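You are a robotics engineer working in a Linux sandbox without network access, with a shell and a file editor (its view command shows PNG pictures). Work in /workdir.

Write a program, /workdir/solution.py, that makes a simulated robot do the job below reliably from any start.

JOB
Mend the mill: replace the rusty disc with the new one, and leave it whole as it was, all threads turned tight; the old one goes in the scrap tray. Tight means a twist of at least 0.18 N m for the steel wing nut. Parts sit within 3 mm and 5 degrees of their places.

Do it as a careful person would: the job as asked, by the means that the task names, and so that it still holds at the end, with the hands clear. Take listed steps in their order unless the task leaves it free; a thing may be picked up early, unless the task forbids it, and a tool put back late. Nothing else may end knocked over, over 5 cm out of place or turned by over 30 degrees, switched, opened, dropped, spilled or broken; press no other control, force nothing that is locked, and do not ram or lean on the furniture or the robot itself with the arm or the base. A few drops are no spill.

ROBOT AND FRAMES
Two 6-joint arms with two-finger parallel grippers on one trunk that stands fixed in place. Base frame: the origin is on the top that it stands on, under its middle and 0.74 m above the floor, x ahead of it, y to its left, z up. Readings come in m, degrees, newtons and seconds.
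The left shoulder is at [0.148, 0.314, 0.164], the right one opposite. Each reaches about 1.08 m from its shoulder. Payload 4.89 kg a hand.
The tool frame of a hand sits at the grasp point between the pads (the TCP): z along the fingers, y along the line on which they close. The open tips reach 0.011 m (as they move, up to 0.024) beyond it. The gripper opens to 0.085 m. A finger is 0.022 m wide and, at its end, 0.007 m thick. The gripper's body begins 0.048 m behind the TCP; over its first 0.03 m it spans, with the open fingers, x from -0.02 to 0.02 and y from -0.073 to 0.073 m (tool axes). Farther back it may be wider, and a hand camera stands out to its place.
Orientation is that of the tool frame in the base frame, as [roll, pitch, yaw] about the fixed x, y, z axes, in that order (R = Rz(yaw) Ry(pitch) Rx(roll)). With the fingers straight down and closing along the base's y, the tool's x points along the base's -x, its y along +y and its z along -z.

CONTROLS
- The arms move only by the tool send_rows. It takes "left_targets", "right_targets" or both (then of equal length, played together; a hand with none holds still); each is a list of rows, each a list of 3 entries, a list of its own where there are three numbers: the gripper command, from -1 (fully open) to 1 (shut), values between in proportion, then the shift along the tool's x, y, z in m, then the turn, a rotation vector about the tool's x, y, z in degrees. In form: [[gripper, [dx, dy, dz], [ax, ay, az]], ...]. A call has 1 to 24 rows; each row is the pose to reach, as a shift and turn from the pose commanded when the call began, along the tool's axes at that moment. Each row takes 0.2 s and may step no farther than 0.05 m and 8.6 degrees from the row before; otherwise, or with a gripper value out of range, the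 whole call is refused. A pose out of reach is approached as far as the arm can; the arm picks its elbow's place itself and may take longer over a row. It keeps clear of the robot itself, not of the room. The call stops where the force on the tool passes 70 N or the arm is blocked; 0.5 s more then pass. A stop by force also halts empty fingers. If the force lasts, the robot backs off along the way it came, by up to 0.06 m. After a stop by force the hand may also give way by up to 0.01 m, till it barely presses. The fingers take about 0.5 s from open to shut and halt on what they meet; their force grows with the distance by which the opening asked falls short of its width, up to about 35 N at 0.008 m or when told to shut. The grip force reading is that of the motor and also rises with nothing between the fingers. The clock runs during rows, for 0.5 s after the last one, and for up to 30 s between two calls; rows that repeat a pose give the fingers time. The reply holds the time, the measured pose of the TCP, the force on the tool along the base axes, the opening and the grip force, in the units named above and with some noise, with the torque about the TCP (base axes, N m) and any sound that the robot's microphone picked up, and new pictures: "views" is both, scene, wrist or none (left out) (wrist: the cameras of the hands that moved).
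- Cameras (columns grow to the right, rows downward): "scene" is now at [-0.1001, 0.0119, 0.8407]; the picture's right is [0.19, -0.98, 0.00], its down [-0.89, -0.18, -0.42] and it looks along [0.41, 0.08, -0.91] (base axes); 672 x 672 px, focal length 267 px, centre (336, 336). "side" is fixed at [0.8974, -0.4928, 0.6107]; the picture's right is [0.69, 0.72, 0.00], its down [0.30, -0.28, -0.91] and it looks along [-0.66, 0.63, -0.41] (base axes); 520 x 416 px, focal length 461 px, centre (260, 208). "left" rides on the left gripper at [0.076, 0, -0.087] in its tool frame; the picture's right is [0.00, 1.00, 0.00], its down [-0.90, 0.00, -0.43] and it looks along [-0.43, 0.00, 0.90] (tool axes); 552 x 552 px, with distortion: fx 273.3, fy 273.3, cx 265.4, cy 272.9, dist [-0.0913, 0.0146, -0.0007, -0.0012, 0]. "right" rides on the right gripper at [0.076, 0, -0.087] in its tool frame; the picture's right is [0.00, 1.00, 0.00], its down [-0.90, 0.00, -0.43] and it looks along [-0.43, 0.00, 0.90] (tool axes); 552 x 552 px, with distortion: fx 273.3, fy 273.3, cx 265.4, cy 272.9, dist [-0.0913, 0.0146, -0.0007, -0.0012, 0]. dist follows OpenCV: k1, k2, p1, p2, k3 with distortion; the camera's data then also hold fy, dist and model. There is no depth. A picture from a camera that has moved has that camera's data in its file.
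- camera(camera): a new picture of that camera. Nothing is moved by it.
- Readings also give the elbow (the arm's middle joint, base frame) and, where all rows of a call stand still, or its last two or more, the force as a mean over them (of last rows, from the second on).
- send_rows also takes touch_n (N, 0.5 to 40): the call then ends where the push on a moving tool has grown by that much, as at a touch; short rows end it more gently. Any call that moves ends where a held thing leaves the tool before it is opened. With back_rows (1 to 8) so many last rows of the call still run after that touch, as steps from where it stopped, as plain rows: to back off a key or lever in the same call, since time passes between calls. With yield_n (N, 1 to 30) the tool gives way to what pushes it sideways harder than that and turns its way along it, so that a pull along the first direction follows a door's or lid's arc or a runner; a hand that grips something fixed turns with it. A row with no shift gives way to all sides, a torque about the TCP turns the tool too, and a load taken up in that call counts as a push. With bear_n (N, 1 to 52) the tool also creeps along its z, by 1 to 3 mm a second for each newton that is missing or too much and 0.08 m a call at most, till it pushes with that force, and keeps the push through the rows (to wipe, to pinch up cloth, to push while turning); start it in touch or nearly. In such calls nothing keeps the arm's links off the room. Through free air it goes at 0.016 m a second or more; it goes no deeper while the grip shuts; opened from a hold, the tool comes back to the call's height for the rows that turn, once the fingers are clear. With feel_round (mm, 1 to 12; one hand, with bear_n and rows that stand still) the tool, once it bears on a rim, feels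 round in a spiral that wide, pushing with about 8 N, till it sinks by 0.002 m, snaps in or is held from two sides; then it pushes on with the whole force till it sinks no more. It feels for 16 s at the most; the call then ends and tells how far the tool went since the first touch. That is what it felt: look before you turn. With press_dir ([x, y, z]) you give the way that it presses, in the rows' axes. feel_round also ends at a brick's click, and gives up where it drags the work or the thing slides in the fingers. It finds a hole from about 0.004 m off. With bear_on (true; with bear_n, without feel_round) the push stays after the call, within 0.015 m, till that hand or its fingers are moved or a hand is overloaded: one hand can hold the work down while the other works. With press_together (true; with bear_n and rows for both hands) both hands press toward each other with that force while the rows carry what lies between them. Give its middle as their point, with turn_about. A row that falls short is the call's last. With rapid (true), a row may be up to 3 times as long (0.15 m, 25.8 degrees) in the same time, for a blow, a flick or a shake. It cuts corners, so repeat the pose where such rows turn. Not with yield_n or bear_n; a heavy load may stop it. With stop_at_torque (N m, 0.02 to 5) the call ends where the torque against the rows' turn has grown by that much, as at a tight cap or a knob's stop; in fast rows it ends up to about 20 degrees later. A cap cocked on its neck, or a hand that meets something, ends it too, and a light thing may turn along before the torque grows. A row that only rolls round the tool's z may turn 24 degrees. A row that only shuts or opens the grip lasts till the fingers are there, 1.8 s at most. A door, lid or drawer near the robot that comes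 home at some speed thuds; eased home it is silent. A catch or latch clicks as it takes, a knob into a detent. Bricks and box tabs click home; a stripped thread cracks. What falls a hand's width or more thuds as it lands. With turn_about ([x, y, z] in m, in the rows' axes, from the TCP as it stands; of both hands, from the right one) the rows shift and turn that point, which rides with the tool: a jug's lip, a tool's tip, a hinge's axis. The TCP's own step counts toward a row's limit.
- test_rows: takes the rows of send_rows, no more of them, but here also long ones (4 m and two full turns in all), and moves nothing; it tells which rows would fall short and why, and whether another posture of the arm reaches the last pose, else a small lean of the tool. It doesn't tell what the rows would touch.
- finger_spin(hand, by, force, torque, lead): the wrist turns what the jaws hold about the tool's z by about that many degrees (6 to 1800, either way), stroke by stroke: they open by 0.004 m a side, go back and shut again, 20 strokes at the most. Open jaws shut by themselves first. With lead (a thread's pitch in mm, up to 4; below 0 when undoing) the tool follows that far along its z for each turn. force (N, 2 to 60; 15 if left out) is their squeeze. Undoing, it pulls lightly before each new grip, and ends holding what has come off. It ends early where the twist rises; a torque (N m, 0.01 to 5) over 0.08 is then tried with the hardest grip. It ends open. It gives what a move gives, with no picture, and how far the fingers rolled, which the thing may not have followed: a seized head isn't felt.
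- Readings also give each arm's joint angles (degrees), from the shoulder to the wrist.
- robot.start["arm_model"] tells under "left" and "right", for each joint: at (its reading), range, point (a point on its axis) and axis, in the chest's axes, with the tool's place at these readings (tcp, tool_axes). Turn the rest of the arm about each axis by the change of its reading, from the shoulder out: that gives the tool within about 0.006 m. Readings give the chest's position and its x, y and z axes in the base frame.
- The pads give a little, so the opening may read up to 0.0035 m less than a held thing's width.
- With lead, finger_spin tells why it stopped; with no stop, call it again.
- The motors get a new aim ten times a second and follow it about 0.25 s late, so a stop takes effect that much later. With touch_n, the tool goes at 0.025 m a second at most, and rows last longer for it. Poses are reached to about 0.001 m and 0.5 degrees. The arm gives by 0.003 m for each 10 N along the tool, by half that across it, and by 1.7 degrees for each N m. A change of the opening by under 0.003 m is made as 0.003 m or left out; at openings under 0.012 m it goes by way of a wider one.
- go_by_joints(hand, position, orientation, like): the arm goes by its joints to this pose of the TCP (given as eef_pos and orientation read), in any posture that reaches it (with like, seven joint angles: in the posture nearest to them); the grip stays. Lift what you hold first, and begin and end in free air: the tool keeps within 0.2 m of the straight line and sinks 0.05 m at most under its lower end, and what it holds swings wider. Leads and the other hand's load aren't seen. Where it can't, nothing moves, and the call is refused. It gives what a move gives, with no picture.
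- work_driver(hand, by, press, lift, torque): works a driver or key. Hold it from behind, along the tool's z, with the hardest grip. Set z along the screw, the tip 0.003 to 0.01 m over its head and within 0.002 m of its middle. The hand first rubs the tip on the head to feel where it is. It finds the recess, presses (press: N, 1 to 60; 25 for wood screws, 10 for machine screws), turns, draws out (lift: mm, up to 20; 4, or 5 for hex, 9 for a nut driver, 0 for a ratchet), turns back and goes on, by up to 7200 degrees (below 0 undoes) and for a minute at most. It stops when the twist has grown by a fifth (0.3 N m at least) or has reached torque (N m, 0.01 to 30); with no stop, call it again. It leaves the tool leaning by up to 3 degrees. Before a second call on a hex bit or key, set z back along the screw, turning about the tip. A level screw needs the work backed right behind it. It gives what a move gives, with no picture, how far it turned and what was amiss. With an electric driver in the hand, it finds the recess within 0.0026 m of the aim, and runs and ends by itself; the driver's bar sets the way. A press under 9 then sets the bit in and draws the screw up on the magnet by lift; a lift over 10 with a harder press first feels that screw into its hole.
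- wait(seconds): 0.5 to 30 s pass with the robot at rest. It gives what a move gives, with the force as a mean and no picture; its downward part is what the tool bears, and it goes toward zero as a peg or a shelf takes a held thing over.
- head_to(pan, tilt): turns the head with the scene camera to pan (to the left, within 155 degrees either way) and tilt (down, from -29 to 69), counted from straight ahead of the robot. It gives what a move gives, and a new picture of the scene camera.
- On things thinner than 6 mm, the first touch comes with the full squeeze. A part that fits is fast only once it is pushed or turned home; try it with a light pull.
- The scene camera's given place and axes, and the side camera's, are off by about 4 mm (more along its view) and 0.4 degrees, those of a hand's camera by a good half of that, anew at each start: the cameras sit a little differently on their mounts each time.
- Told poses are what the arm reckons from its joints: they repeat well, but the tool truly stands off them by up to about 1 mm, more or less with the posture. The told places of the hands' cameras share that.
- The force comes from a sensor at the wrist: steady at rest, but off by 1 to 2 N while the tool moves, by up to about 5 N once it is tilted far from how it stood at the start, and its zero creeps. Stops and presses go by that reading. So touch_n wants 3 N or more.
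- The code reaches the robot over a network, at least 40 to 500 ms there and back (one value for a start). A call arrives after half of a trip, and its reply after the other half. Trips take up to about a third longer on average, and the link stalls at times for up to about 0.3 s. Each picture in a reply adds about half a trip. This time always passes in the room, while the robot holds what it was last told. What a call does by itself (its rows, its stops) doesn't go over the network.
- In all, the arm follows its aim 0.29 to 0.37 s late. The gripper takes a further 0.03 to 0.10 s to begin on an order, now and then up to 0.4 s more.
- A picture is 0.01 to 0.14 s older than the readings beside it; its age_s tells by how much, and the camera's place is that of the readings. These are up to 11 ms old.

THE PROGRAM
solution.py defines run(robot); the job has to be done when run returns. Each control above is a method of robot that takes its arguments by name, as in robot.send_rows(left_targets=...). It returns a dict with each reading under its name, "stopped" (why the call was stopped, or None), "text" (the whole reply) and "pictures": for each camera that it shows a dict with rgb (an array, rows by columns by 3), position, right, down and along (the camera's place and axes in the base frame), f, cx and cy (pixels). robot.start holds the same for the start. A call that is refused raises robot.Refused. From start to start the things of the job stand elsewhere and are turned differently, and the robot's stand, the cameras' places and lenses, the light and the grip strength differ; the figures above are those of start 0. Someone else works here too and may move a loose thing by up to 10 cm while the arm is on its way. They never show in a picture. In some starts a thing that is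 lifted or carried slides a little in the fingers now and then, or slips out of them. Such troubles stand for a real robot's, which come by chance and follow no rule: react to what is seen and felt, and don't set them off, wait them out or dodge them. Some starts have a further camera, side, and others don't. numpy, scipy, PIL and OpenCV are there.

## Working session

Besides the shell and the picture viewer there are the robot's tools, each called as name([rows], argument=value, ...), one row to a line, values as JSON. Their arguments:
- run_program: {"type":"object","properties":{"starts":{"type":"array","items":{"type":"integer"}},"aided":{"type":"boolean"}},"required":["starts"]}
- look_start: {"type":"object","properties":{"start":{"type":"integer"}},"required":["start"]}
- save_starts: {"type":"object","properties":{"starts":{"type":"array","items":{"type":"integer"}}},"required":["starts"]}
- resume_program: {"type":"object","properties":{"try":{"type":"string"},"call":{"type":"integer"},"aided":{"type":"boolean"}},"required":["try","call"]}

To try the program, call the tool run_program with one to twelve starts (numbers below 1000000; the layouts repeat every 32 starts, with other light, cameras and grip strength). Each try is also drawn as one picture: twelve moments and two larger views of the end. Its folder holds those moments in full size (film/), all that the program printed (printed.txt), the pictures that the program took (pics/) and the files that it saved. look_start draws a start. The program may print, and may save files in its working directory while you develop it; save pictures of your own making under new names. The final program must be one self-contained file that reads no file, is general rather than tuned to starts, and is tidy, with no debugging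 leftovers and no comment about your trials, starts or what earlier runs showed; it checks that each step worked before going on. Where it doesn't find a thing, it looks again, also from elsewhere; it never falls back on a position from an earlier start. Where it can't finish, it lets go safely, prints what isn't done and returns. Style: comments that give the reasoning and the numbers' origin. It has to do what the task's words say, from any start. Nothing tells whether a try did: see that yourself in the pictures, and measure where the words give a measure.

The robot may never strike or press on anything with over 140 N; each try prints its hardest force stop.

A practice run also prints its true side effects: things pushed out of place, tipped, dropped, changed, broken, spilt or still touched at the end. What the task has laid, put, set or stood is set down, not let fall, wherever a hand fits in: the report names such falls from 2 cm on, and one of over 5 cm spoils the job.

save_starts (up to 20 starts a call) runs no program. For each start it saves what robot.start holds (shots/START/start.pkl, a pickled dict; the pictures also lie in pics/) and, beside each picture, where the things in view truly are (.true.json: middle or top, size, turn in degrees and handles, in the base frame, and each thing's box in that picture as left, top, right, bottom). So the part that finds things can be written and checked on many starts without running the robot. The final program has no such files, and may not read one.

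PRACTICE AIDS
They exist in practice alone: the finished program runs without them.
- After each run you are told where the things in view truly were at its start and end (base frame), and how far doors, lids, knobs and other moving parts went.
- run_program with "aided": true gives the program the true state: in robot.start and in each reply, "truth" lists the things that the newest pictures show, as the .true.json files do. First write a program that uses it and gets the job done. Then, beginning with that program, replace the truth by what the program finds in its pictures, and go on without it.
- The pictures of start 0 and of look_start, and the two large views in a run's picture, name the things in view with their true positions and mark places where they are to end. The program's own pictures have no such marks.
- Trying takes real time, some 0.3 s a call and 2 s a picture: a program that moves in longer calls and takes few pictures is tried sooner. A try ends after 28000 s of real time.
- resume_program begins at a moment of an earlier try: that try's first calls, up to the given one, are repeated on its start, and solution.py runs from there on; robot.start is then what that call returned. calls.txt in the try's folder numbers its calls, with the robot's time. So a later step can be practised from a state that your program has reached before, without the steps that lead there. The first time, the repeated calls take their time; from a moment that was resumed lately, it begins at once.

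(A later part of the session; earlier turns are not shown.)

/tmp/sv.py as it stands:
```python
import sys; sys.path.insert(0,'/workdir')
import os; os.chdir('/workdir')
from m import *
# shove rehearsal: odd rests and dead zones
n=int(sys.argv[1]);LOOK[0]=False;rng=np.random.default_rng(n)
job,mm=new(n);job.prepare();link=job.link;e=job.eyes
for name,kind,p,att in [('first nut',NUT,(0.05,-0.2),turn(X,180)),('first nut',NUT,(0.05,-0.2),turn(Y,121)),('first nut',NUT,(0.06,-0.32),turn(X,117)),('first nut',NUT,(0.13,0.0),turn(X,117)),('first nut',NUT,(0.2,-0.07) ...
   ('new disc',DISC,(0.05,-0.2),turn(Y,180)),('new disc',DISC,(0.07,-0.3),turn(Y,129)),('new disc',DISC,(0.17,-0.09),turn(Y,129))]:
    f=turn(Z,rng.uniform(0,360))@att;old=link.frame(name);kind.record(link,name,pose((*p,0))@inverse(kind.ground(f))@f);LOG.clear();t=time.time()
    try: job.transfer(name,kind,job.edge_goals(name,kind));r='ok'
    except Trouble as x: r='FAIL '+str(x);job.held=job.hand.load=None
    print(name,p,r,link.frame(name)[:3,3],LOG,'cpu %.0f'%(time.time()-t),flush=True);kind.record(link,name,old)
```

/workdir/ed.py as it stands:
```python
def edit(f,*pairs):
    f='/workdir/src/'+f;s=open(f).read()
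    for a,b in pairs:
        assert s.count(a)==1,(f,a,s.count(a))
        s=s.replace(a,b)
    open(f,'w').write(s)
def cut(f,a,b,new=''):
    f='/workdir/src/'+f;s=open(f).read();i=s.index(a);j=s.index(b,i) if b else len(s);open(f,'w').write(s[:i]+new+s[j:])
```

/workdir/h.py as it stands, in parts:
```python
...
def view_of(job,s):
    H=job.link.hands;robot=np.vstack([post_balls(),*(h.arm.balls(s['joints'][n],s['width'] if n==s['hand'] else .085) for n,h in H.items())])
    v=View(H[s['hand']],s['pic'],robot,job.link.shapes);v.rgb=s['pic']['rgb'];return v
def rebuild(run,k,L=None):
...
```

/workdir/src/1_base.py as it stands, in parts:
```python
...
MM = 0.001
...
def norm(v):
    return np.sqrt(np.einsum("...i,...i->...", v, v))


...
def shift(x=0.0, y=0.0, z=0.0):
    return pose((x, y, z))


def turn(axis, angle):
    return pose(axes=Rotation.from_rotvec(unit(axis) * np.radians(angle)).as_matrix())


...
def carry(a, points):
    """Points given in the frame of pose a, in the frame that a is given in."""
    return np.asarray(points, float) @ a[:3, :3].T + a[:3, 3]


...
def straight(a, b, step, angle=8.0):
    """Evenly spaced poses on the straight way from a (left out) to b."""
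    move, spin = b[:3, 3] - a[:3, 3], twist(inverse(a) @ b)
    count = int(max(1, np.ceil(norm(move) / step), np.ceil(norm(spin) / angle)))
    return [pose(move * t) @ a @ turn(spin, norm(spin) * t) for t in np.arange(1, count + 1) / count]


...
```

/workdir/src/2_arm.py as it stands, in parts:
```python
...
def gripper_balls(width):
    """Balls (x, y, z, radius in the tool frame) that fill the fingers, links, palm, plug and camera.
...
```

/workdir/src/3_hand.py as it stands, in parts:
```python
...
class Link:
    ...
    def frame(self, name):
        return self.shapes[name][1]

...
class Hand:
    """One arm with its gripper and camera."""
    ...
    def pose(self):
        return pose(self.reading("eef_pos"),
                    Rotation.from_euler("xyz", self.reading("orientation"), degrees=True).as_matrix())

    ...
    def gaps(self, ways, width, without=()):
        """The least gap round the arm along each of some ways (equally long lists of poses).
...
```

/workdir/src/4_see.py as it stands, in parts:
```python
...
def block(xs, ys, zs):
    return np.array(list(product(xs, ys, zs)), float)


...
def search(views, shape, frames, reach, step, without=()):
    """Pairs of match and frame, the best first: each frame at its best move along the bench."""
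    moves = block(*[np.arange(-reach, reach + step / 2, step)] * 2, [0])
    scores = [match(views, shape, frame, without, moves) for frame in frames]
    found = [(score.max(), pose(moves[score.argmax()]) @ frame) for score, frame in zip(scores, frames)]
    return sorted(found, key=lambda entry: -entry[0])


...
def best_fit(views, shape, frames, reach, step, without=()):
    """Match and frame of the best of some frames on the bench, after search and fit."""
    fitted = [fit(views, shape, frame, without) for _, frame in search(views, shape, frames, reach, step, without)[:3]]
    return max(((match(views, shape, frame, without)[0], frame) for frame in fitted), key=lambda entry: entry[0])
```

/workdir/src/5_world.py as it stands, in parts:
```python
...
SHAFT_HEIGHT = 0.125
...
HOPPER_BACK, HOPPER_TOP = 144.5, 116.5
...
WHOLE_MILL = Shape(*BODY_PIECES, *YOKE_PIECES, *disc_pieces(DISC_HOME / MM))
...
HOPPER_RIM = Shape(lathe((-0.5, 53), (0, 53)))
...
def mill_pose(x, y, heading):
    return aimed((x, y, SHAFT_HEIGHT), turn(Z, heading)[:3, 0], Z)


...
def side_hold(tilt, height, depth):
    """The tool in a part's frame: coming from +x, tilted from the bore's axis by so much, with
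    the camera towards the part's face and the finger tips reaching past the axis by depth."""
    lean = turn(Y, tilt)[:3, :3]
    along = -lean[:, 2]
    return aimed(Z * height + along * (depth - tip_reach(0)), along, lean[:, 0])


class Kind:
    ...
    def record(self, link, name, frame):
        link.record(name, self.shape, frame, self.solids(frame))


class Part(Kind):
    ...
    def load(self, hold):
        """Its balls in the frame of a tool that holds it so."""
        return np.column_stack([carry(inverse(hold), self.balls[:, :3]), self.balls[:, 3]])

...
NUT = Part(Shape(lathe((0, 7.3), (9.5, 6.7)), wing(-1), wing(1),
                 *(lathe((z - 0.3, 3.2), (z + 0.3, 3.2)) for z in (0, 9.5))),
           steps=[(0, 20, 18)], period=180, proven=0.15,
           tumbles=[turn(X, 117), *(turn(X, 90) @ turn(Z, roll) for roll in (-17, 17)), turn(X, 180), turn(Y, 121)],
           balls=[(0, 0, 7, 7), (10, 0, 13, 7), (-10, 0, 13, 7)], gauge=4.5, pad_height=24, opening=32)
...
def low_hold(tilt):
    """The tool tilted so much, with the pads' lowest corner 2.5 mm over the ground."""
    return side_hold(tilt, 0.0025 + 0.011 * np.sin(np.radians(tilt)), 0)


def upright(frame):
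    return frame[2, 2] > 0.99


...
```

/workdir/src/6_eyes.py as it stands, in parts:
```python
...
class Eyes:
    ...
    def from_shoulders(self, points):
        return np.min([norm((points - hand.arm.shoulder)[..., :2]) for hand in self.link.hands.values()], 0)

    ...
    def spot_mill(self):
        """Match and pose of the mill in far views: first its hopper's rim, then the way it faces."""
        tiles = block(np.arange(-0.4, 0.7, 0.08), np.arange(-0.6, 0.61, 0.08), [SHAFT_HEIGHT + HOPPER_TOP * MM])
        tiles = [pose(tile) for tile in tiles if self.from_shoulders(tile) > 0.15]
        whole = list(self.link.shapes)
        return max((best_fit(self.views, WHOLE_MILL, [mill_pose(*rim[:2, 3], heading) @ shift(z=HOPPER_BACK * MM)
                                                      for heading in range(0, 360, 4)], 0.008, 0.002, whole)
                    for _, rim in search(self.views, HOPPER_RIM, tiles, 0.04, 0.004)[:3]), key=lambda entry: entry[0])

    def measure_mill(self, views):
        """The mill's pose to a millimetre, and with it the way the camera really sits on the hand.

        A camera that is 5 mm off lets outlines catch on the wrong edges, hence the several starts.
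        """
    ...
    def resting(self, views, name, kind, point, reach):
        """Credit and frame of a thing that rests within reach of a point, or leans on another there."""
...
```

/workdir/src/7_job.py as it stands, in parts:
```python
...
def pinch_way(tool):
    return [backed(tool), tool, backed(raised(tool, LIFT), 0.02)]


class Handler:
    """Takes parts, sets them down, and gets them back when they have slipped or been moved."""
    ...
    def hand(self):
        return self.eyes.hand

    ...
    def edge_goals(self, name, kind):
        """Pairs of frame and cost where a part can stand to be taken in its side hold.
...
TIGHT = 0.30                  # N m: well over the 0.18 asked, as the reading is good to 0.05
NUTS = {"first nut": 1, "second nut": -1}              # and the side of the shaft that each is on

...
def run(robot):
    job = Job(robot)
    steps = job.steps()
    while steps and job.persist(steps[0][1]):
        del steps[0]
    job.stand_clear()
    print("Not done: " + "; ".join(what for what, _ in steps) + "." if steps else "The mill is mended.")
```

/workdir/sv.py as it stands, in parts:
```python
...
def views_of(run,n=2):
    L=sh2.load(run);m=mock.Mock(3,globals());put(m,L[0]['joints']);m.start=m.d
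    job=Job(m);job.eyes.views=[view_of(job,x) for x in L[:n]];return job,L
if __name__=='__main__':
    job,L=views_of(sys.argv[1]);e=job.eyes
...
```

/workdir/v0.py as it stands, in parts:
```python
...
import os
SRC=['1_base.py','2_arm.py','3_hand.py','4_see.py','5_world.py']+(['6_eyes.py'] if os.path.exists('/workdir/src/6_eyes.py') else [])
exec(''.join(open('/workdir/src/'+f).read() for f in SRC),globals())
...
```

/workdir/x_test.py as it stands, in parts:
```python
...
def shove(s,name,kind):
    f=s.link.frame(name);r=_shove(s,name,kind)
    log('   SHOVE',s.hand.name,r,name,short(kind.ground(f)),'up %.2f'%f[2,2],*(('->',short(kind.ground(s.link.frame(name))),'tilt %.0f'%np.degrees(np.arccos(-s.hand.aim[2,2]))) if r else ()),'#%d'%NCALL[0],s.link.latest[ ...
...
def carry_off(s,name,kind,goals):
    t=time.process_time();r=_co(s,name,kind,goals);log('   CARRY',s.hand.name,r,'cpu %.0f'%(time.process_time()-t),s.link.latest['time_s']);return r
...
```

```bash
cd /workdir && pkill -f sv2.py; python3 - <<'EOF'
from ed import *
edit('6_eyes.py',('''        """Match and pose of the mill in far views: first its hopper's rim, then the way it faces."""
        tiles = block(np.arange(-0.4, 0.7, 0.08), np.arange(-0.6, 0.61, 0.08), [SHAFT_HEIGHT + HOPPER_TOP * MM])
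        tiles = [pose(tile) for tile in tiles if self.from_shoulders(tile) > 0.15]
        whole = list(self.link.shapes)
        return max((best_fit(self.views, WHOLE_MILL, [mill_pose(*rim[:2, 3], heading) @ shift(z=HOPPER_BACK * MM)
                                                      for heading in range(0, 360, 4)], 0.008, 0.002, whole)
                    for _, rim in search(self.views, HOPPER_RIM, tiles, 0.04, 0.004)[:3]), key=lambda entry: entry[0])
''','''        """Match and pose of the mill in far views: first its hopper's rim, then the way it faces.

        An upper arm's collar, 0.14 m from its shoulder, is a ring of the same size at the same height.
        """
        tiles = block(np.arange(-0.4, 0.7, 0.08), np.arange(-0.6, 0.61, 0.08), [SHAFT_HEIGHT + HOPPER_TOP * MM])
        rims = [rim for _, rim in search(self.views, HOPPER_RIM, [pose(tile) for tile in tiles], 0.04, 0.004)
                if self.from_shoulders(rim[:3, 3]) > 0.22]
        whole = list(self.link.shapes)
        return max((best_fit(self.views, WHOLE_MILL, [mill_pose(*rim[:2, 3], heading) @ shift(z=HOPPER_BACK * MM)
                                                      for heading in range(0, 360, 4)], 0.008, 0.002, whole)
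                    for rim in rims[:3]), key=lambda entry: entry[0])
'''))
EOF
cat > sv3.py <<'EOF'
from sv import *
for r in sys.argv[1:]:
    job,L=views_of(r);q,f=job.eyes.spot_mill();print(r,q,f[:3,3]*1e3,f[:2,2])
EOF
python3 sv3.py 052_start209 052_start192 &
cat > shv.py <<'EOF'
from h import *
def state(run,call,name,frame=None):
    L=sh2.load(run);k=min(i for i,s in enumerate(L) if s['call']>call and name in s['frames']);k0=max(i for i,s in enumerate(L) if s['call']<=call)
    n=int(run.split('start')[1]);mk=mock.Mock;mock.Mock=lambda a,g:mk(n%32,g)
    job,L=rebuild(run,k0,L);mock.Mock=mk;e=job.eyes
    views=[view_of(job,s) for s in L[k0-1:k0+1]];t=[x for x in L[k0]['truth'] if 'nut' in x['name']]
    p=min((np.array(x['centre']) for x in t),key=lambda c:norm(c[:2]-frame));q,f=e.resting(views,name,NUT,p,.012);NUT.record(job.link,name,f)
    job.holds[name]=side_hold(79,.024,.012)
    return job,f
Hand.allows=lambda *a:True
class Stop(Exception): pass
CASES=[('052_start272',359,'second nut',(.044,.074)),('052_start272',694,'second nut',(.049,.074)),('052_start221',400,'first nut',(.082,-.333)),('052_start221',650,'first nut',(.05,-.327)),('052_start195',420,'first nut',(.11,-.335))]
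if __name__=='__main__':
  for c in CASES:
    job,f=state(*c);name=c[2];print(c,f[:3,3]*1e3,'x',f[:3,0],'z',f[:3,2])
    def line(s,goal,*a,**k):
        if k.get('touch_n')==10:
            B=gripper_balls(0);B=B[B[:,2]>-.005];P=carry(f,NUT.shape.ends).reshape(-1,3)
            g=[(norm(carry(p,B[:,:3])[:,None]-P)-B[:,3,None]).min() for p in straight(s.aim,goal,.003)]
            print('  shove',(goal-s.aim)[:3,3]*1e3,'tool z',goal[:3,2],'gaps',(np.array(g)*1e3).round());raise Stop
        s.aim=goal
    Hand.line=line;Hand.travel=lambda s,g,o=None:setattr(s,'aim',g)
    def pick(s,name,kind,frame,hold,*a): print('  pick tilt %.0f'%np.degrees(np.arccos(-(frame@hold)[2,2])),(frame@hold)[:3,2],a,'gap',s.hand.gaps([pinch_way(frame@hold)],a[0],[name])*1e3);raise Stop
    Handler.pick_up=pick
    for fn in (lambda:job.carry_off(name,NUT,job.edge_goals(name,NUT)),lambda:job.shove(name,NUT)):
        t=time.time()
        try: print('  ',fn())
        except Stop: pass
        print('     cpu %.1f'%(time.time()-t))
EOF
python3 shv.py; wait
```

```text
052_start209 0.4208273039140614 [ 81.79 -50.56 125.  ] [-1.    0.01]
052_start192 0.4558456182160993 [123.9  100.58 125.  ] [ 1. -0.]
('052_start272', 359, 'second nut', (0.044, 0.074)) [52.01 70.02 10.77] x [-0.43 -0.9   0.  ] z [-0.8   0.38 -0.45]
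   False
     cpu 1.0
  shove [ 11.37 -19.69   0.  ] tool z [ 0.54 -0.45 -0.71] gaps [13. 12. 10.  8.  6.  4.  2.  1.]
     cpu 2.1
('052_start272', 694, 'second nut', (0.049, 0.074)) [57.79 68.87  7.28] x [-0.47 -0.83  0.29] z [-0.87  0.49  0.  ]
   False
     cpu 1.1
  shove [ 11.52 -19.96   0.  ] tool z [ 0.54 -0.45 -0.71] gaps [12. 10.  9.  8.  6.  3.  1.  0.]
     cpu 1.4
('052_start221', 400, 'first nut', (0.082, -0.333)) [  81.81 -333.04    0.3 ] x [0.85 0.53 0.  ] z [0. 0. 1.]
   False
     cpu 1.3
  shove [61.9  0.   0. ] tool z [-0.44 -0.76 -0.47] gaps [11.  9.  7.  5.  4.  2. -0. -1. -2. -2. -4. -4. -3. -4. -5. -4. -3. -4. -3. -1.  0.]
     cpu 1.1
('052_start221', 650, 'first nut', (0.05, -0.327)) [  50.37 -327.39    0.3 ] x [-0.09  1.    0.  ] z [0. 0. 1.]
   False
     cpu 1.5
   False
     cpu 0.5
('052_start195', 420, 'first nut', (0.11, -0.335)) [ 110.85 -335.15    0.3 ] x [0.94 0.35 0.  ] z [0. 0. 1.]
  pick tilt 45 [-0.35 -0.62 -0.71] (0.05, None, 0.004) gap [5.99]
     cpu 1.7
  shove [48.68  0.    0.  ] tool z [ 0.15 -0.87 -0.47] gaps [ 4.  2.  1. -0. -1. -1. -2. -2. -2. -2. -3. -3. -3. -4. -2. -3. -4.]
     cpu 1.8
```

```bash
cd /workdir && sed -n 111,140p runs/052_start195/log.txt | grep -v "spot \[" | cut -c1-210; sed -n 97,110p runs/052_start208/log.txt | grep -v "spot \[" | cut -c1-250
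cat > shv2.py <<'EOF'
from shv import *
for c in CASES:
    job,f=state(*c);name=c[2];hand=job.hand;print(c,f[:3,3]*1e3,'x',f[:3,0],'z',f[:3,2])
    up=upright(f);across=np.degrees(np.arctan2(*(f[1::-1,1] if up else f[1::-1,2])));R=[]
    ground=pose((*carry(f,.013*Z)[:2],NUT.ground(f)[2,3]))
    for w in (.05,.044):
      opts=[(off,tilt,sh,fl) for off in ([s+o for s in (0,180) for o in (range(-80,91,10) if up else (-25,-15,-8,0,8,15,25))]) for tilt in (0,15,30,37,45,52,60,70,78) for sh in (-.007,-.003) for fl in (0,180)]
      T=[ground@turn(Z,across+off)@shift(x=sh)@low_hold(tilt)@turn(Z,fl) for off,tilt,sh,fl in opts]
      g=hand.gaps([pinch_way(t) for t in T],w,[name]);g2=hand.gaps([pinch_way(t) for t in T],w,[name,'room']);o=[i for i in np.argsort(-g2) if g[i]>0]
      print('  w',w,len(o),[(opts[i],round(g2[i]*1e3)) for i in o[:7]])
EOF
python3 shv2.py
```

```text
   find first nut <[ 110.8 -335.2    0.3] up1.00 y21> err [-0.2 -0.2  0.1] views 3 proof 0.13 #416 707.2
    refused #417 [ 121.7 -315.7   51.5] choices right hand would fall short: row 14, 15 (row 14: the arm would meet the robot's body; short by 0.031 m and 0.0 degrees; 
    refused #418 [ 125.1 -309.6   44.1] choices right hand would fall short: row 14, 15 (row 14: the arm would meet the robot's body; short by 0.021 m and 0.0 degrees; 
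    refused #419 [ 133.2 -316.3   44.1] choices right hand would fall short: row 14, 15 (row 14: the arm would meet the robot's body; short by 0.025 m and 0.0 degrees; 
    refused #420 [ 121.7 -315.7   51.5] choices right hand would fall short: row 14, 15 (row 14: the arm would meet the robot's body; short by 0.031 m and 0.0 degrees; 
    refused #421 [ 125.1 -309.6   44.1] choices right hand would fall short: row 14, 15 (row 14: the arm would meet the robot's body; short by 0.021 m and 0.0 degrees; 
    refused #422 [ 133.2 -316.3   44.1] choices right hand would fall short: row 14, 15 (row 14: the arm would meet the robot's body; short by 0.025 m and 0.0 degrees; 
   CARRY right False cpu 1 707.2
   SHOVE right True first nut <[ 110.8 -335.2    0. ] up1.00 y0> up 1.00 -> <[ 155.8 -335.2    0. ] up1.00 y0> tilt 62 #429 724.6
   find first nut <[ 116.7 -341.3    0.3] up1.00 y19> err [-0.3 -0.3  0.1] views 3 proof 0.32 #442 739.5
    refused #443 [ 131.7 -316.2   44.1] choices right hand would fall short: row 14, 15 (row 14: the arm would meet the robot's body; short by 0.025 m and 0.0 degrees; 
    refused #444 [ 128.1 -322.2   51.5] choices right hand would fall short: row 14, 15 (row 14: the arm would meet the robot's body; short by 0.034 m and 0.0 degrees; 
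    refused #445 [ 139.6 -323.1   44.1] choices right hand would fall short: row 14, 15 (row 14: the arm would meet the robot's body; short by 0.026 m and 0.0 degrees; 
    refused #446 [ 131.7 -316.2   44.1] choices right hand would fall short: row 14, 15 (row 14: the arm would meet the robot's body; short by 0.025 m and 0.0 degrees; 
    refused #447 [ 128.1 -322.2   51.5] choices right hand would fall short: row 14, 15 (row 14: the arm would meet the robot's body; short by 0.034 m and 0.0 degrees; 
    refused #448 [ 139.6 -323.1   44.1] choices right hand would fall short: row 14, 15 (row 14: the arm would meet the robot's body; short by 0.026 m and 0.0 degrees; 
   CARRY right False cpu 1 739.5
   SHOVE right True first nut <[ 116.7 -341.3    0. ] up1.00 y0> up 1.00 -> <[  94.2 -302.4    0. ] up1.00 y0> tilt 62 #455 756.7
   find first nut <[  98.2 -319.5    0.3] up1.00 y66> err [ 0.2 -0.5  0.2] views 4 proof 0.23 #472 776.9
   best set down the first nut (<[  -3.1 -131.9    0. ] up1.00 y165>,0,-0.0146) gap 11
   landing ['first nut'] -> (<[  -3.1 -131.9    0. ] up1.00 y165>,<[ -18.6 -127.9   34.3] up-0.87 y165>,0.03) #474 776.9 cpu0
   pick first nut <[  98.2 -319.5    0.3] up1.00 y66> tilt 30 to axis 30 (0.03,None,0)
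   clasp ['first nut'] -> None #479 787.7 cpu0 w 3.9 N[-2,-292,21]/0 y[93,100,124]/90 n[66,40,125]/90 n[99,-320,10]/1 R[108,100,124]/90
    #486 802.0 stopped in row 9: touch  [ -18.7 -127.6   36.5] [0.6, 0.0, 0.5] 0.0039
   let_go [] -> None #488 804.5 cpu0 w 30.0 N[-2,-292,21]/0 y[93,100,124]/90 n[66,40,125]/90 n[-5,-131,10]/0 R[108,100,124]/90
   CARRY right True cpu 2 804.5
   find first nut <[  72.  -319.4    0.3] up1.00 y151> err [0.  0.6 0.1] views 3 proof 0.38 #387 616.1
   best set down the first nut (<[ 225.2 -200.4    0.3] up1.00 y120>,0,-0.0262) gap 8
   landing ['first nut'] -> (<[ 225.2 -200.4    0.3] up1.00 y120>,<[ 232.3 -193.2   27.7] up-0.71 y45>,0.05) #389 616.1 cpu0
   pick first nut <[  72.  -319.4    0.3] up1.00 y151> tilt 45 to axis 45 (0.05,None,0.004)
   clasp ['first nut'] -> None #396 628.6 cpu0 w 35.6 N[-5,-289,21]/0 y[93,100,124]/90 n[66,40,125]/90 n[72,-320,10]/1 R[108,100,124]/90
    #397 629.7 ["right hand out of reach, approached as far as the arm can: row 2 (row 2: the arm would meet the robot's body  [  74.7 -309.6   29.1] [0.9, -0.1, -0.1] 0.0356
FAIL Trouble('a pose was out of reach') #397 N[-5,-289,21]/0 y[93,100,124]/90 n[66,40,125]/90 n[72,-320,15]/1 R[108,100,124]/90
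   best set down the first nut (<[  -4.8 -210.     0. ] up1.00 y180>,20,-0.0122) gap 10
   landing ['first nut'] -> (<[  -4.8 -210.     0. ] up1.00 y180>,<[  -4.8 -209.8   31.4] up-0.91 y105>,0.0476) #398 629.7 cpu0
    #403 641.5 stopped in row 12: touch  [  -4.9 -210.1   28.6] [-0.2, -0.1, 1.0] 0.0356
   let_go [] -> None #405 643.7 cpu0 w 48.1 N[-5,-289,21]/0 y[93,100,124]/90 n[66,40,125]/90 n[-4,-210,10]/0 R[108,100,124]/90
   find first nut <[  -4.8 -210.     0. ] up1.00 y180> err [-0.8 -0.  -0.1] views 1 proof 0.45 #409 646.4
CYCLE 0 True 646.4
('052_start272', 359, 'second nut', (0.044, 0.074)) [52.01 70.02 10.77] x [-0.43 -0.9   0.  ] z [-0.8   0.38 -0.45]
  w 0.05 12 [((-25, 45, -0.003, 180), 3), ((-25, 45, -0.003, 0), 3), ((-25, 37, -0.003, 180), 2), ((-25, 37, -0.003, 0), 2), ((-25, 45, -0.007, 180), 1), ((-25, 45, -0.007, 0), 1), ((-15, 52, -0.003, 180), 1)]
  w 0.044 20 [((-25, 45, -0.003, 180), 5), ((-25, 45, -0.003, 0), 5), ((-25, 37, -0.003, 180), 4), ((-25, 37, -0.003, 0), 4), ((-25, 45, -0.007, 0), 3), ((-25, 45, -0.007, 180), 3), ((-15, 52, -0.003, 180), 3)]
('052_start272', 694, 'second nut', (0.049, 0.074)) [57.79 68.87  7.28] x [-0.47 -0.83  0.29] z [-0.87  0.49  0.  ]
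  w 0.05 10 [((-15, 45, -0.003, 0), 3), ((-15, 45, -0.003, 180), 3), ((-25, 45, -0.007, 180), 2), ((-25, 45, -0.007, 0), 2), ((-25, 45, -0.003, 180), 1), ((-25, 45, -0.003, 0), 1), ((-8, 52, -0.003, 0), 1)]
  w 0.044 16 [((-15, 45, -0.003, 0), 5), ((-15, 45, -0.003, 180), 5), ((-25, 45, -0.007, 0), 4), ((-25, 45, -0.007, 180), 4), ((-25, 45, -0.003, 180), 2), ((-25, 45, -0.003, 0), 2), ((-8, 52, -0.003, 0), 2)]
('052_start221', 400, 'first nut', (0.082, -0.333)) [  81.81 -333.04    0.3 ] x [0.85 0.53 0.  ] z [0. 0. 1.]
  w 0.05 6 [((-50, 60, -0.003, 180), 12), ((-40, 60, -0.003, 180), 8), ((-50, 52, -0.003, 180), 4), ((-50, 52, -0.003, 0), 4), ((-40, 52, -0.003, 0), 0), ((-40, 52, -0.003, 180), 0)]
  w 0.044 2 [((-50, 60, -0.003, 180), 7), ((-40, 60, -0.003, 180), 3)]
('052_start221', 650, 'first nut', (0.05, -0.327)) [  50.37 -327.39    0.3 ] x [-0.09  1.    0.  ] z [0. 0. 1.]
  w 0.05 0 []
  w 0.044 0 []
('052_start195', 420, 'first nut', (0.11, -0.335)) [ 110.85 -335.15    0.3 ] x [0.94 0.35 0.  ] z [0. 0. 1.]
  w 0.05 36 [((-50, 60, -0.003, 180), 22), ((-50, 52, -0.003, 180), 21), ((-50, 52, -0.003, 0), 21), ((-50, 45, -0.003, 0), 20), ((-60, 60, -0.003, 180), 19), ((-50, 60, -0.007, 180), 18), ((-60, 52, -0.003, 0), 18)]
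  w 0.044 31 [((-50, 60, -0.003, 180), 21), ((-50, 52, -0.003, 0), 19), ((-50, 52, -0.003, 180), 19), ((-50, 45, -0.003, 0), 18), ((-60, 60, -0.003, 180), 18), ((-50, 60, -0.007, 180), 17), ((-60, 52, -0.003, 180), 16)]
```

```bash
cd /workdir && wc -l src/*.py && cat src/5_world.py
```

```text
   131 src/1_base.py
   306 src/2_arm.py
   233 src/3_hand.py
   244 src/4_see.py
   231 src/5_world.py
   314 src/6_eyes.py
   631 src/7_job.py
  2090 total
# ---------------------------------------------------------------- the mill and its parts
# Sizes were measured in close pictures; shapes and rods are given in mm. The mill's frame lies on
# the shaft, in the plane where the nuts seat: x up, z out of the mill. A part's frame lies in its
# flat face, z along its bore; a nut's wings spread along x.

SHAFT_HEIGHT = 0.125
STUD = 0.060                  # the two studs lie this far to either side of the shaft
THREAD = 0.006                # a nut is free after six turns of 1 mm
NUT_OFF = 0.016               # and 3 mm clear of its stud's tip when it is this far out
DISC_HOME = -0.053            # where the disc's face lies when it is home
# The disc leaves the shaft after 31 mm. With the yoke 37 mm back it can be lifted out between
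# the sleeves with 3 mm to spare on both sides, and the yoke still hangs on the studs.
DISC_OUT, YOKE_OUT = 0.034, 0.037
DISC_THICK = 0.0085           # of its plate
HOPPER_BACK, HOPPER_TOP = 144.5, 116.5
TRAY_SIZE, TRAY_FLOOR, TRAY_WALL = np.array([0.144, 0.124]), 0.004, 0.030
# The mill is bolted halfway along its bench and faces the front edge, which is about this far off.
BENCH_DEPTH, BENCH_HALF, MILL_INSET = 0.7, 0.6, 0.17


def disc_pieces(z=0):
    at = shift(z=z)
    return lathe((0, 30), (0.7, 42), (4.5, 42), (8.5, 38), at=at), lathe((8.5, 13.2), (42, 13.2), at=at)


def wing(side):
    edge = [(6.5, 1.5), (10.5, 2), (15.5, 7), (17.8, 12), (17.8, 17), (14.3, 20), (11, 19.5), (8.2, 15), (5.5, 9)]
    return [(side * x, y, z) for x, z in edge for y in (-1.9, 1.9)]


BODY_PIECES = [lathe((-89, 31), (-69, 42), (-54, 42)), lathe((-180, 30), (-89, 30)),
               lathe((40, 23), (80, 50), (HOPPER_TOP, 54), at=shift(z=-HOPPER_BACK) @ turn(Y, 90)),
               block((-6.5, 6.5), (-60, 60), (-70.5, -61)),
               *(lathe((-74, 10.2), (-59.5, 10.2), at=shift(y=y)) for y in (-60, 60))]
YOKE_PIECES = [block((-7, 7), (-60, 60), (-8, -0.5)), lathe((-9, 12), (4.7, 12)), lathe((4.7, 2.7), (16.2, 2.7)),
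               lathe((16.2, 12), (25.5, 12)), *(lathe((-59.5, 8.3), (0.2, 8.3), at=shift(y=y)) for y in (-60, 60))]
STAND_PIECES = [block((-125, -115), (-45, 45), (-176, -70)), block((-125, 0), (-24, 24), (-146, -96)),
                block((-110, 15), (-12, 12), (-214, -180)), lathe((-304, 16), (-204, 16), at=shift(x=-95))]
WHOLE_MILL = Shape(*BODY_PIECES, *YOKE_PIECES, *disc_pieces(DISC_HOME / MM))
BARE_MILL, YOKE = Shape(*BODY_PIECES, *STAND_PIECES), Shape(*YOKE_PIECES)
HOPPER_RIM = Shape(lathe((-0.5, 53), (0, 53)))
BENCH = Shape(block((-BENCH_DEPTH / MM, 0), (-BENCH_HALF / MM, BENCH_HALF / MM), (-0.5, 0)))


def mill_pose(x, y, heading):
    return aimed((x, y, SHAFT_HEIGHT), turn(Z, heading)[:3, 0], Z)


def rods(frame, *rows):
    """Cylinders from rows of (end, end, radius)."""
    return [cylinder(*carry(frame, np.array([a, b]) * MM), radius * MM) for a, b, radius in rows]


def mill_solids(mill):
    plate = box(mill, np.array([-125, -46, -177]) * MM, np.array([-111, 46, -69]) * MM)
    return rods(mill,
                ((80, 0, -144), (117, 0, -144), 55), ((55, 0, -144), (80, 0, -144), 50),    # hopper
                ((30, 0, -144), (55, 0, -144), 36),
                ((0, 0, -210), (0, 0, -79), 32), ((0, 0, -84), (0, 0, -53), 45),            # body, bell
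                ((0, -62, -66), (0, 62, -66), 12),                                          # lugs
                ((-125, 0, -121), (0, 0, -121), 26), ((-125, 0, -121), (-103, 0, -121), 36),  # stand
                ((-105, 0, -204), (0, 0, -204), 14), ((-95, 0, -302), (-95, 0, -204), 17)   # crank
                ) + [plate]


def yoke_solids(mill, slide):
    yoke = mill @ shift(z=slide)
    sleeves = [((0, v, -59), (0, v, 0), 8) for v in (-60, 60)]
    bar = box(yoke, np.array([-7, -60, -8]) * MM, np.array([7, 60, 0]) * MM)
    return rods(yoke, *sleeves, ((0, 0, -11), (0, 0, 26), 12)) + [bar]


def stud_solids(mill):
    return rods(mill, *(((0, v, -59), (0, v, 13), 2.5) for v in (-60, 60)))


def tray_solids(tray):
    """Its four walls."""
    walls = []
    for axis, side in product((0, 1), (-1, 1)):
        low, high = np.r_[-TRAY_SIZE / 2 - 0.003, 0], np.r_[TRAY_SIZE / 2 + 0.003, TRAY_WALL + 0.002]
        low[axis], high[axis] = np.sort(side * (TRAY_SIZE[axis] / 2 + np.array([-0.001, 0.003])))
        walls.append(box(tray, low, high))
    return walls


def bench_solids(bench, side):
    """The bench (its frame: on the front edge, x outward) and the room round it.

    Walls are assumed right behind it and beside the end where the idle arm stands. On the
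    working arm's side (the sign of y) the shoulder overhangs the end, so only low things can be there.
    """
    def beyond(xs, near, top):
        ys = np.sort([side * near, side * 2 * np.sign(near)])
        return box(bench, (xs[0], ys[0], -1), (xs[1], ys[1], top))
    return [box(bench, (-BENCH_DEPTH, -BENCH_HALF, -0.12), (0, BENCH_HALF, 0)),
            box(bench, (-1, -2, -1), (-BENCH_DEPTH - 0.01, 2, 2)), beyond((-1, 2), -BENCH_HALF - 0.035, 2),
            beyond((-1, 0), BENCH_HALF, 0.06), beyond((-1, 0), BENCH_HALF + 0.2, 0.3),
            beyond((-1, -0.35), BENCH_HALF, 0.3)]


def ring(radius, height, size, count):
    angles = np.arange(count) * 2 * np.pi / count
    return [(radius * np.cos(a), radius * np.sin(a), height, size) for a in angles]


def side_hold(tilt, height, depth):
    """The tool in a part's frame: coming from +x, tilted from the bore's axis by so much, with
    the camera towards the part's face and the finger tips reaching past the axis by depth."""
    lean = turn(Y, tilt)[:3, :3]
    along = -lean[:, 2]
    return aimed(Z * height + along * (depth - tip_reach(0)), along, lean[:, 0])


class Kind:
    """A kind of loose thing: its shape, and the ways it can rest with its middle over the origin.

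    It looks the same after turning by its period; proven is a credit (see there) that look-alikes don't reach.
    """

    def __init__(self, shape, radius, solids, period, proven, tumbles=()):
        self.shape, self.radius, self.solids, self.period, self.proven = shape, radius * MM, solids, period, proven
        step = min(15, 360 // radius)                  # degrees; its rim moves by 6 mm for each
        frames = [turn(Z, yaw) for yaw in range(0, period, step)]
        frames += [turn(Z, yaw) @ tumble for tumble in tumbles for yaw in range(0, 360, step)]
        self.rests = [inverse(self.ground(frame)) @ frame for frame in frames]

    def ground(self, frame):
        """The place that it rests on, under its middle."""
        return pose((*carry(frame, self.shape.middle)[:2], carry(frame, self.shape.ends)[..., 2].min()))

    def record(self, link, name, frame):
        link.record(name, self.shape, frame, self.solids(frame))


class Part(Kind):
    """A kind of thing that the fingers take.

    steps (from, to, radius) and balls stand in for it at rest and in the hand. For the side hold,
    the pads' middle is pad_height over its face, they open so wide and shut on about the gauge.
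    """

    def __init__(self, shape, steps, period, proven, tumbles, balls, gauge, pad_height, opening):
        rows = [((0, 0, a), (0, 0, b), radius) for a, b, radius in steps]
        super().__init__(shape, steps[0][2], lambda frame: rods(frame, *rows), period, proven, tumbles)
        self.balls, self.turns = np.array(balls) * MM, [turn(Z, yaw) for yaw in range(0, 360, max(period, 15))]
        self.gauge, self.pad_height, self.opening = gauge * MM, pad_height * MM, opening * MM

    def load(self, hold):
        """Its balls in the frame of a tool that holds it so."""
        return np.column_stack([carry(inverse(hold), self.balls[:, :3]), self.balls[:, 3]])

    def tipped(self, hold, angle):
        """Its frame when it is tipped on its edge so that the tool stands steeper by an angle."""
        frame = turn(np.cross(Z, hold[:3, 2]), angle)
        return shift(z=-self.ground(frame)[2, 3]) @ frame


TRAY = Kind(Shape(*(block(*sides, (0, 30)) for s in (-1, 1)
                    for sides in (((s * 72, s * 75), (-59, 59)), ((-69, 69), (s * 62, s * 65))))),
            radius=90, solids=tray_solids, period=180, proven=0.2)
# A nut is pinched flat by both wings, above its hub. Fallen over, it rests on its hub's rim and
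# both wings, or on its hub's side and one wing; rarely it stays upside down or on a wing's end.
# The two thin pieces draw the ends of its bore.
NUT = Part(Shape(lathe((0, 7.3), (9.5, 6.7)), wing(-1), wing(1),
                 *(lathe((z - 0.3, 3.2), (z + 0.3, 3.2)) for z in (0, 9.5))),
           steps=[(0, 20, 18)], period=180, proven=0.15,
           tumbles=[turn(X, 117), *(turn(X, 90) @ turn(Z, roll) for roll in (-17, 17)), turn(X, 180), turn(Y, 121)],
           balls=[(0, 0, 7, 7), (10, 0, 13, 7), (-10, 0, 13, 7)], gauge=4.5, pad_height=24, opening=32)
# A disc is pinched by its hub; fallen over, it rests on its rim and the hub's end.
DISC = Part(Shape(*disc_pieces(), lathe((41.5, 6.3), (42.3, 6.3))),
            steps=[(0, 10, 42), (10, 42, 14)], period=1, proven=0.3, tumbles=[turn(Y, 129), turn(Y, 180)],
            balls=ring(37, 5, 5.5, 20) + ring(22, 6, 6, 8) + [(0, 0, 29, 14)], gauge=27.5, pad_height=26.5, opening=40)


def low_hold(tilt):
    """The tool tilted so much, with the pads' lowest corner 2.5 mm over the ground."""
    return side_hold(tilt, 0.0025 + 0.011 * np.sin(np.radians(tilt)), 0)


def upright(frame):
    return frame[2, 2] > 0.99


def on_edge(frame):
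    """Whether a nut stands on its wings' edges."""
    return abs(frame[2, 1]) < 0.5 and not upright(frame)


# Holds with their costs; the fingers' opening, what they then shut on, and how far they sink first.
Pinches = namedtuple("Pinches", "holds opening gauge sink")


def pinches(kind, frame):
    """Ways to pick up a part that rests on the bench: those that hold it in a known attitude,
    so that it can be stood anywhere, and rough ones that only serve to shift it."""
    def both_ways(holds):
        """With the camera on either side. The steeper the tool stands, the better."""
        return [(hold @ turn(Z, flip), cost + 0.012 * (1 + (frame @ hold)[2, 2]))
                for hold, cost in holds if (frame @ hold)[2, 2] < -0.25 for flip in (0, 180)]

    def low(point, heading, tilt):
        """A low hold with the pads' lowest corner by a point of the part."""
        ground = pose((*carry(frame, point)[:2], kind.ground(frame)[2, 3]))
        # Where one wing stands higher, level jaws would squeeze the nut out: they lean most of the way with it.
        rise = frame[:3, 0] * np.sign(frame[2, 0])
        lower_finger = pose(-0.025 * unit(rise * (1, 1, 0)))
        lean = lower_finger @ turn(np.cross(rise, Z), 0.7 * np.degrees(np.arcsin(rise[2]))) @ inverse(lower_finger)
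        return inverse(frame) @ ground @ lean @ turn(Z, heading) @ shift(x=-0.007 * (tilt > 0)) @ low_hold(tilt)

    if kind is DISC:
        # With some tilt, the hand can set it down nearer to the arm's foot.
        by_hub = both_ways((spin @ side_hold(tilt, 0.03, depth), 0.003 * (tilt < 30) - 0.3 * depth)
                           for spin in kind.turns for tilt in (0, 15, 30, 45, 60, 72) for depth in (0.014, 0.008))
        by_rim = both_ways((spin @ aimed((0.03 + tip_reach(0), 0, 0.0045), -X, Y), 0) for spin in kind.turns)
        exact = Pinches(by_hub, 0.05, kind.gauge, 0)
        return exact, exact if upright(frame) else Pinches(by_rim, 0.03, None, 0)
    # A lying nut is taken from wing tip to wing tip only: jaws that shut along its bore lever it
    # against the bench. A standing one may also be taken askew, as it then turns flat between them.
    across = np.degrees(np.arctan2(*(frame[1::-1, 1] if upright(frame) else frame[1::-1, 2])))
    offs, gauge = ((0, -15, 15, -50, 50, -70, 70), None) if upright(frame) else ((0, -15, 15), 0.0345)
    rough = Pinches(both_ways((low(0.013 * Z, across + side + off, tilt), 2e-4 * abs(off)) for side in (0, 180)
                              for off in offs for tilt in (0, 15, 30, 45, 60, 70)), 0.05, gauge, 0.004)
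    if upright(frame):                                 # flat by the wings, the tips just clear of the hub
        return Pinches(both_ways((spin @ shift(x=0.0065) @ side_hold(tilt, 0.0115, 0) @ shift(x=-0.003), 0)
                                 for spin in kind.turns for tilt in range(0, 46, 15)), 0.03, None, 0), rough
    # The more the tool leans away from a lying nut's face, the steeper it stands when the nut is stood up.
    leaning = both_ways((low(0.0145 * Z, across, tilt), -2.5e-4 * tilt) for tilt in range(15, 66, 10))
    return rough._replace(holds=leaning), rough
```

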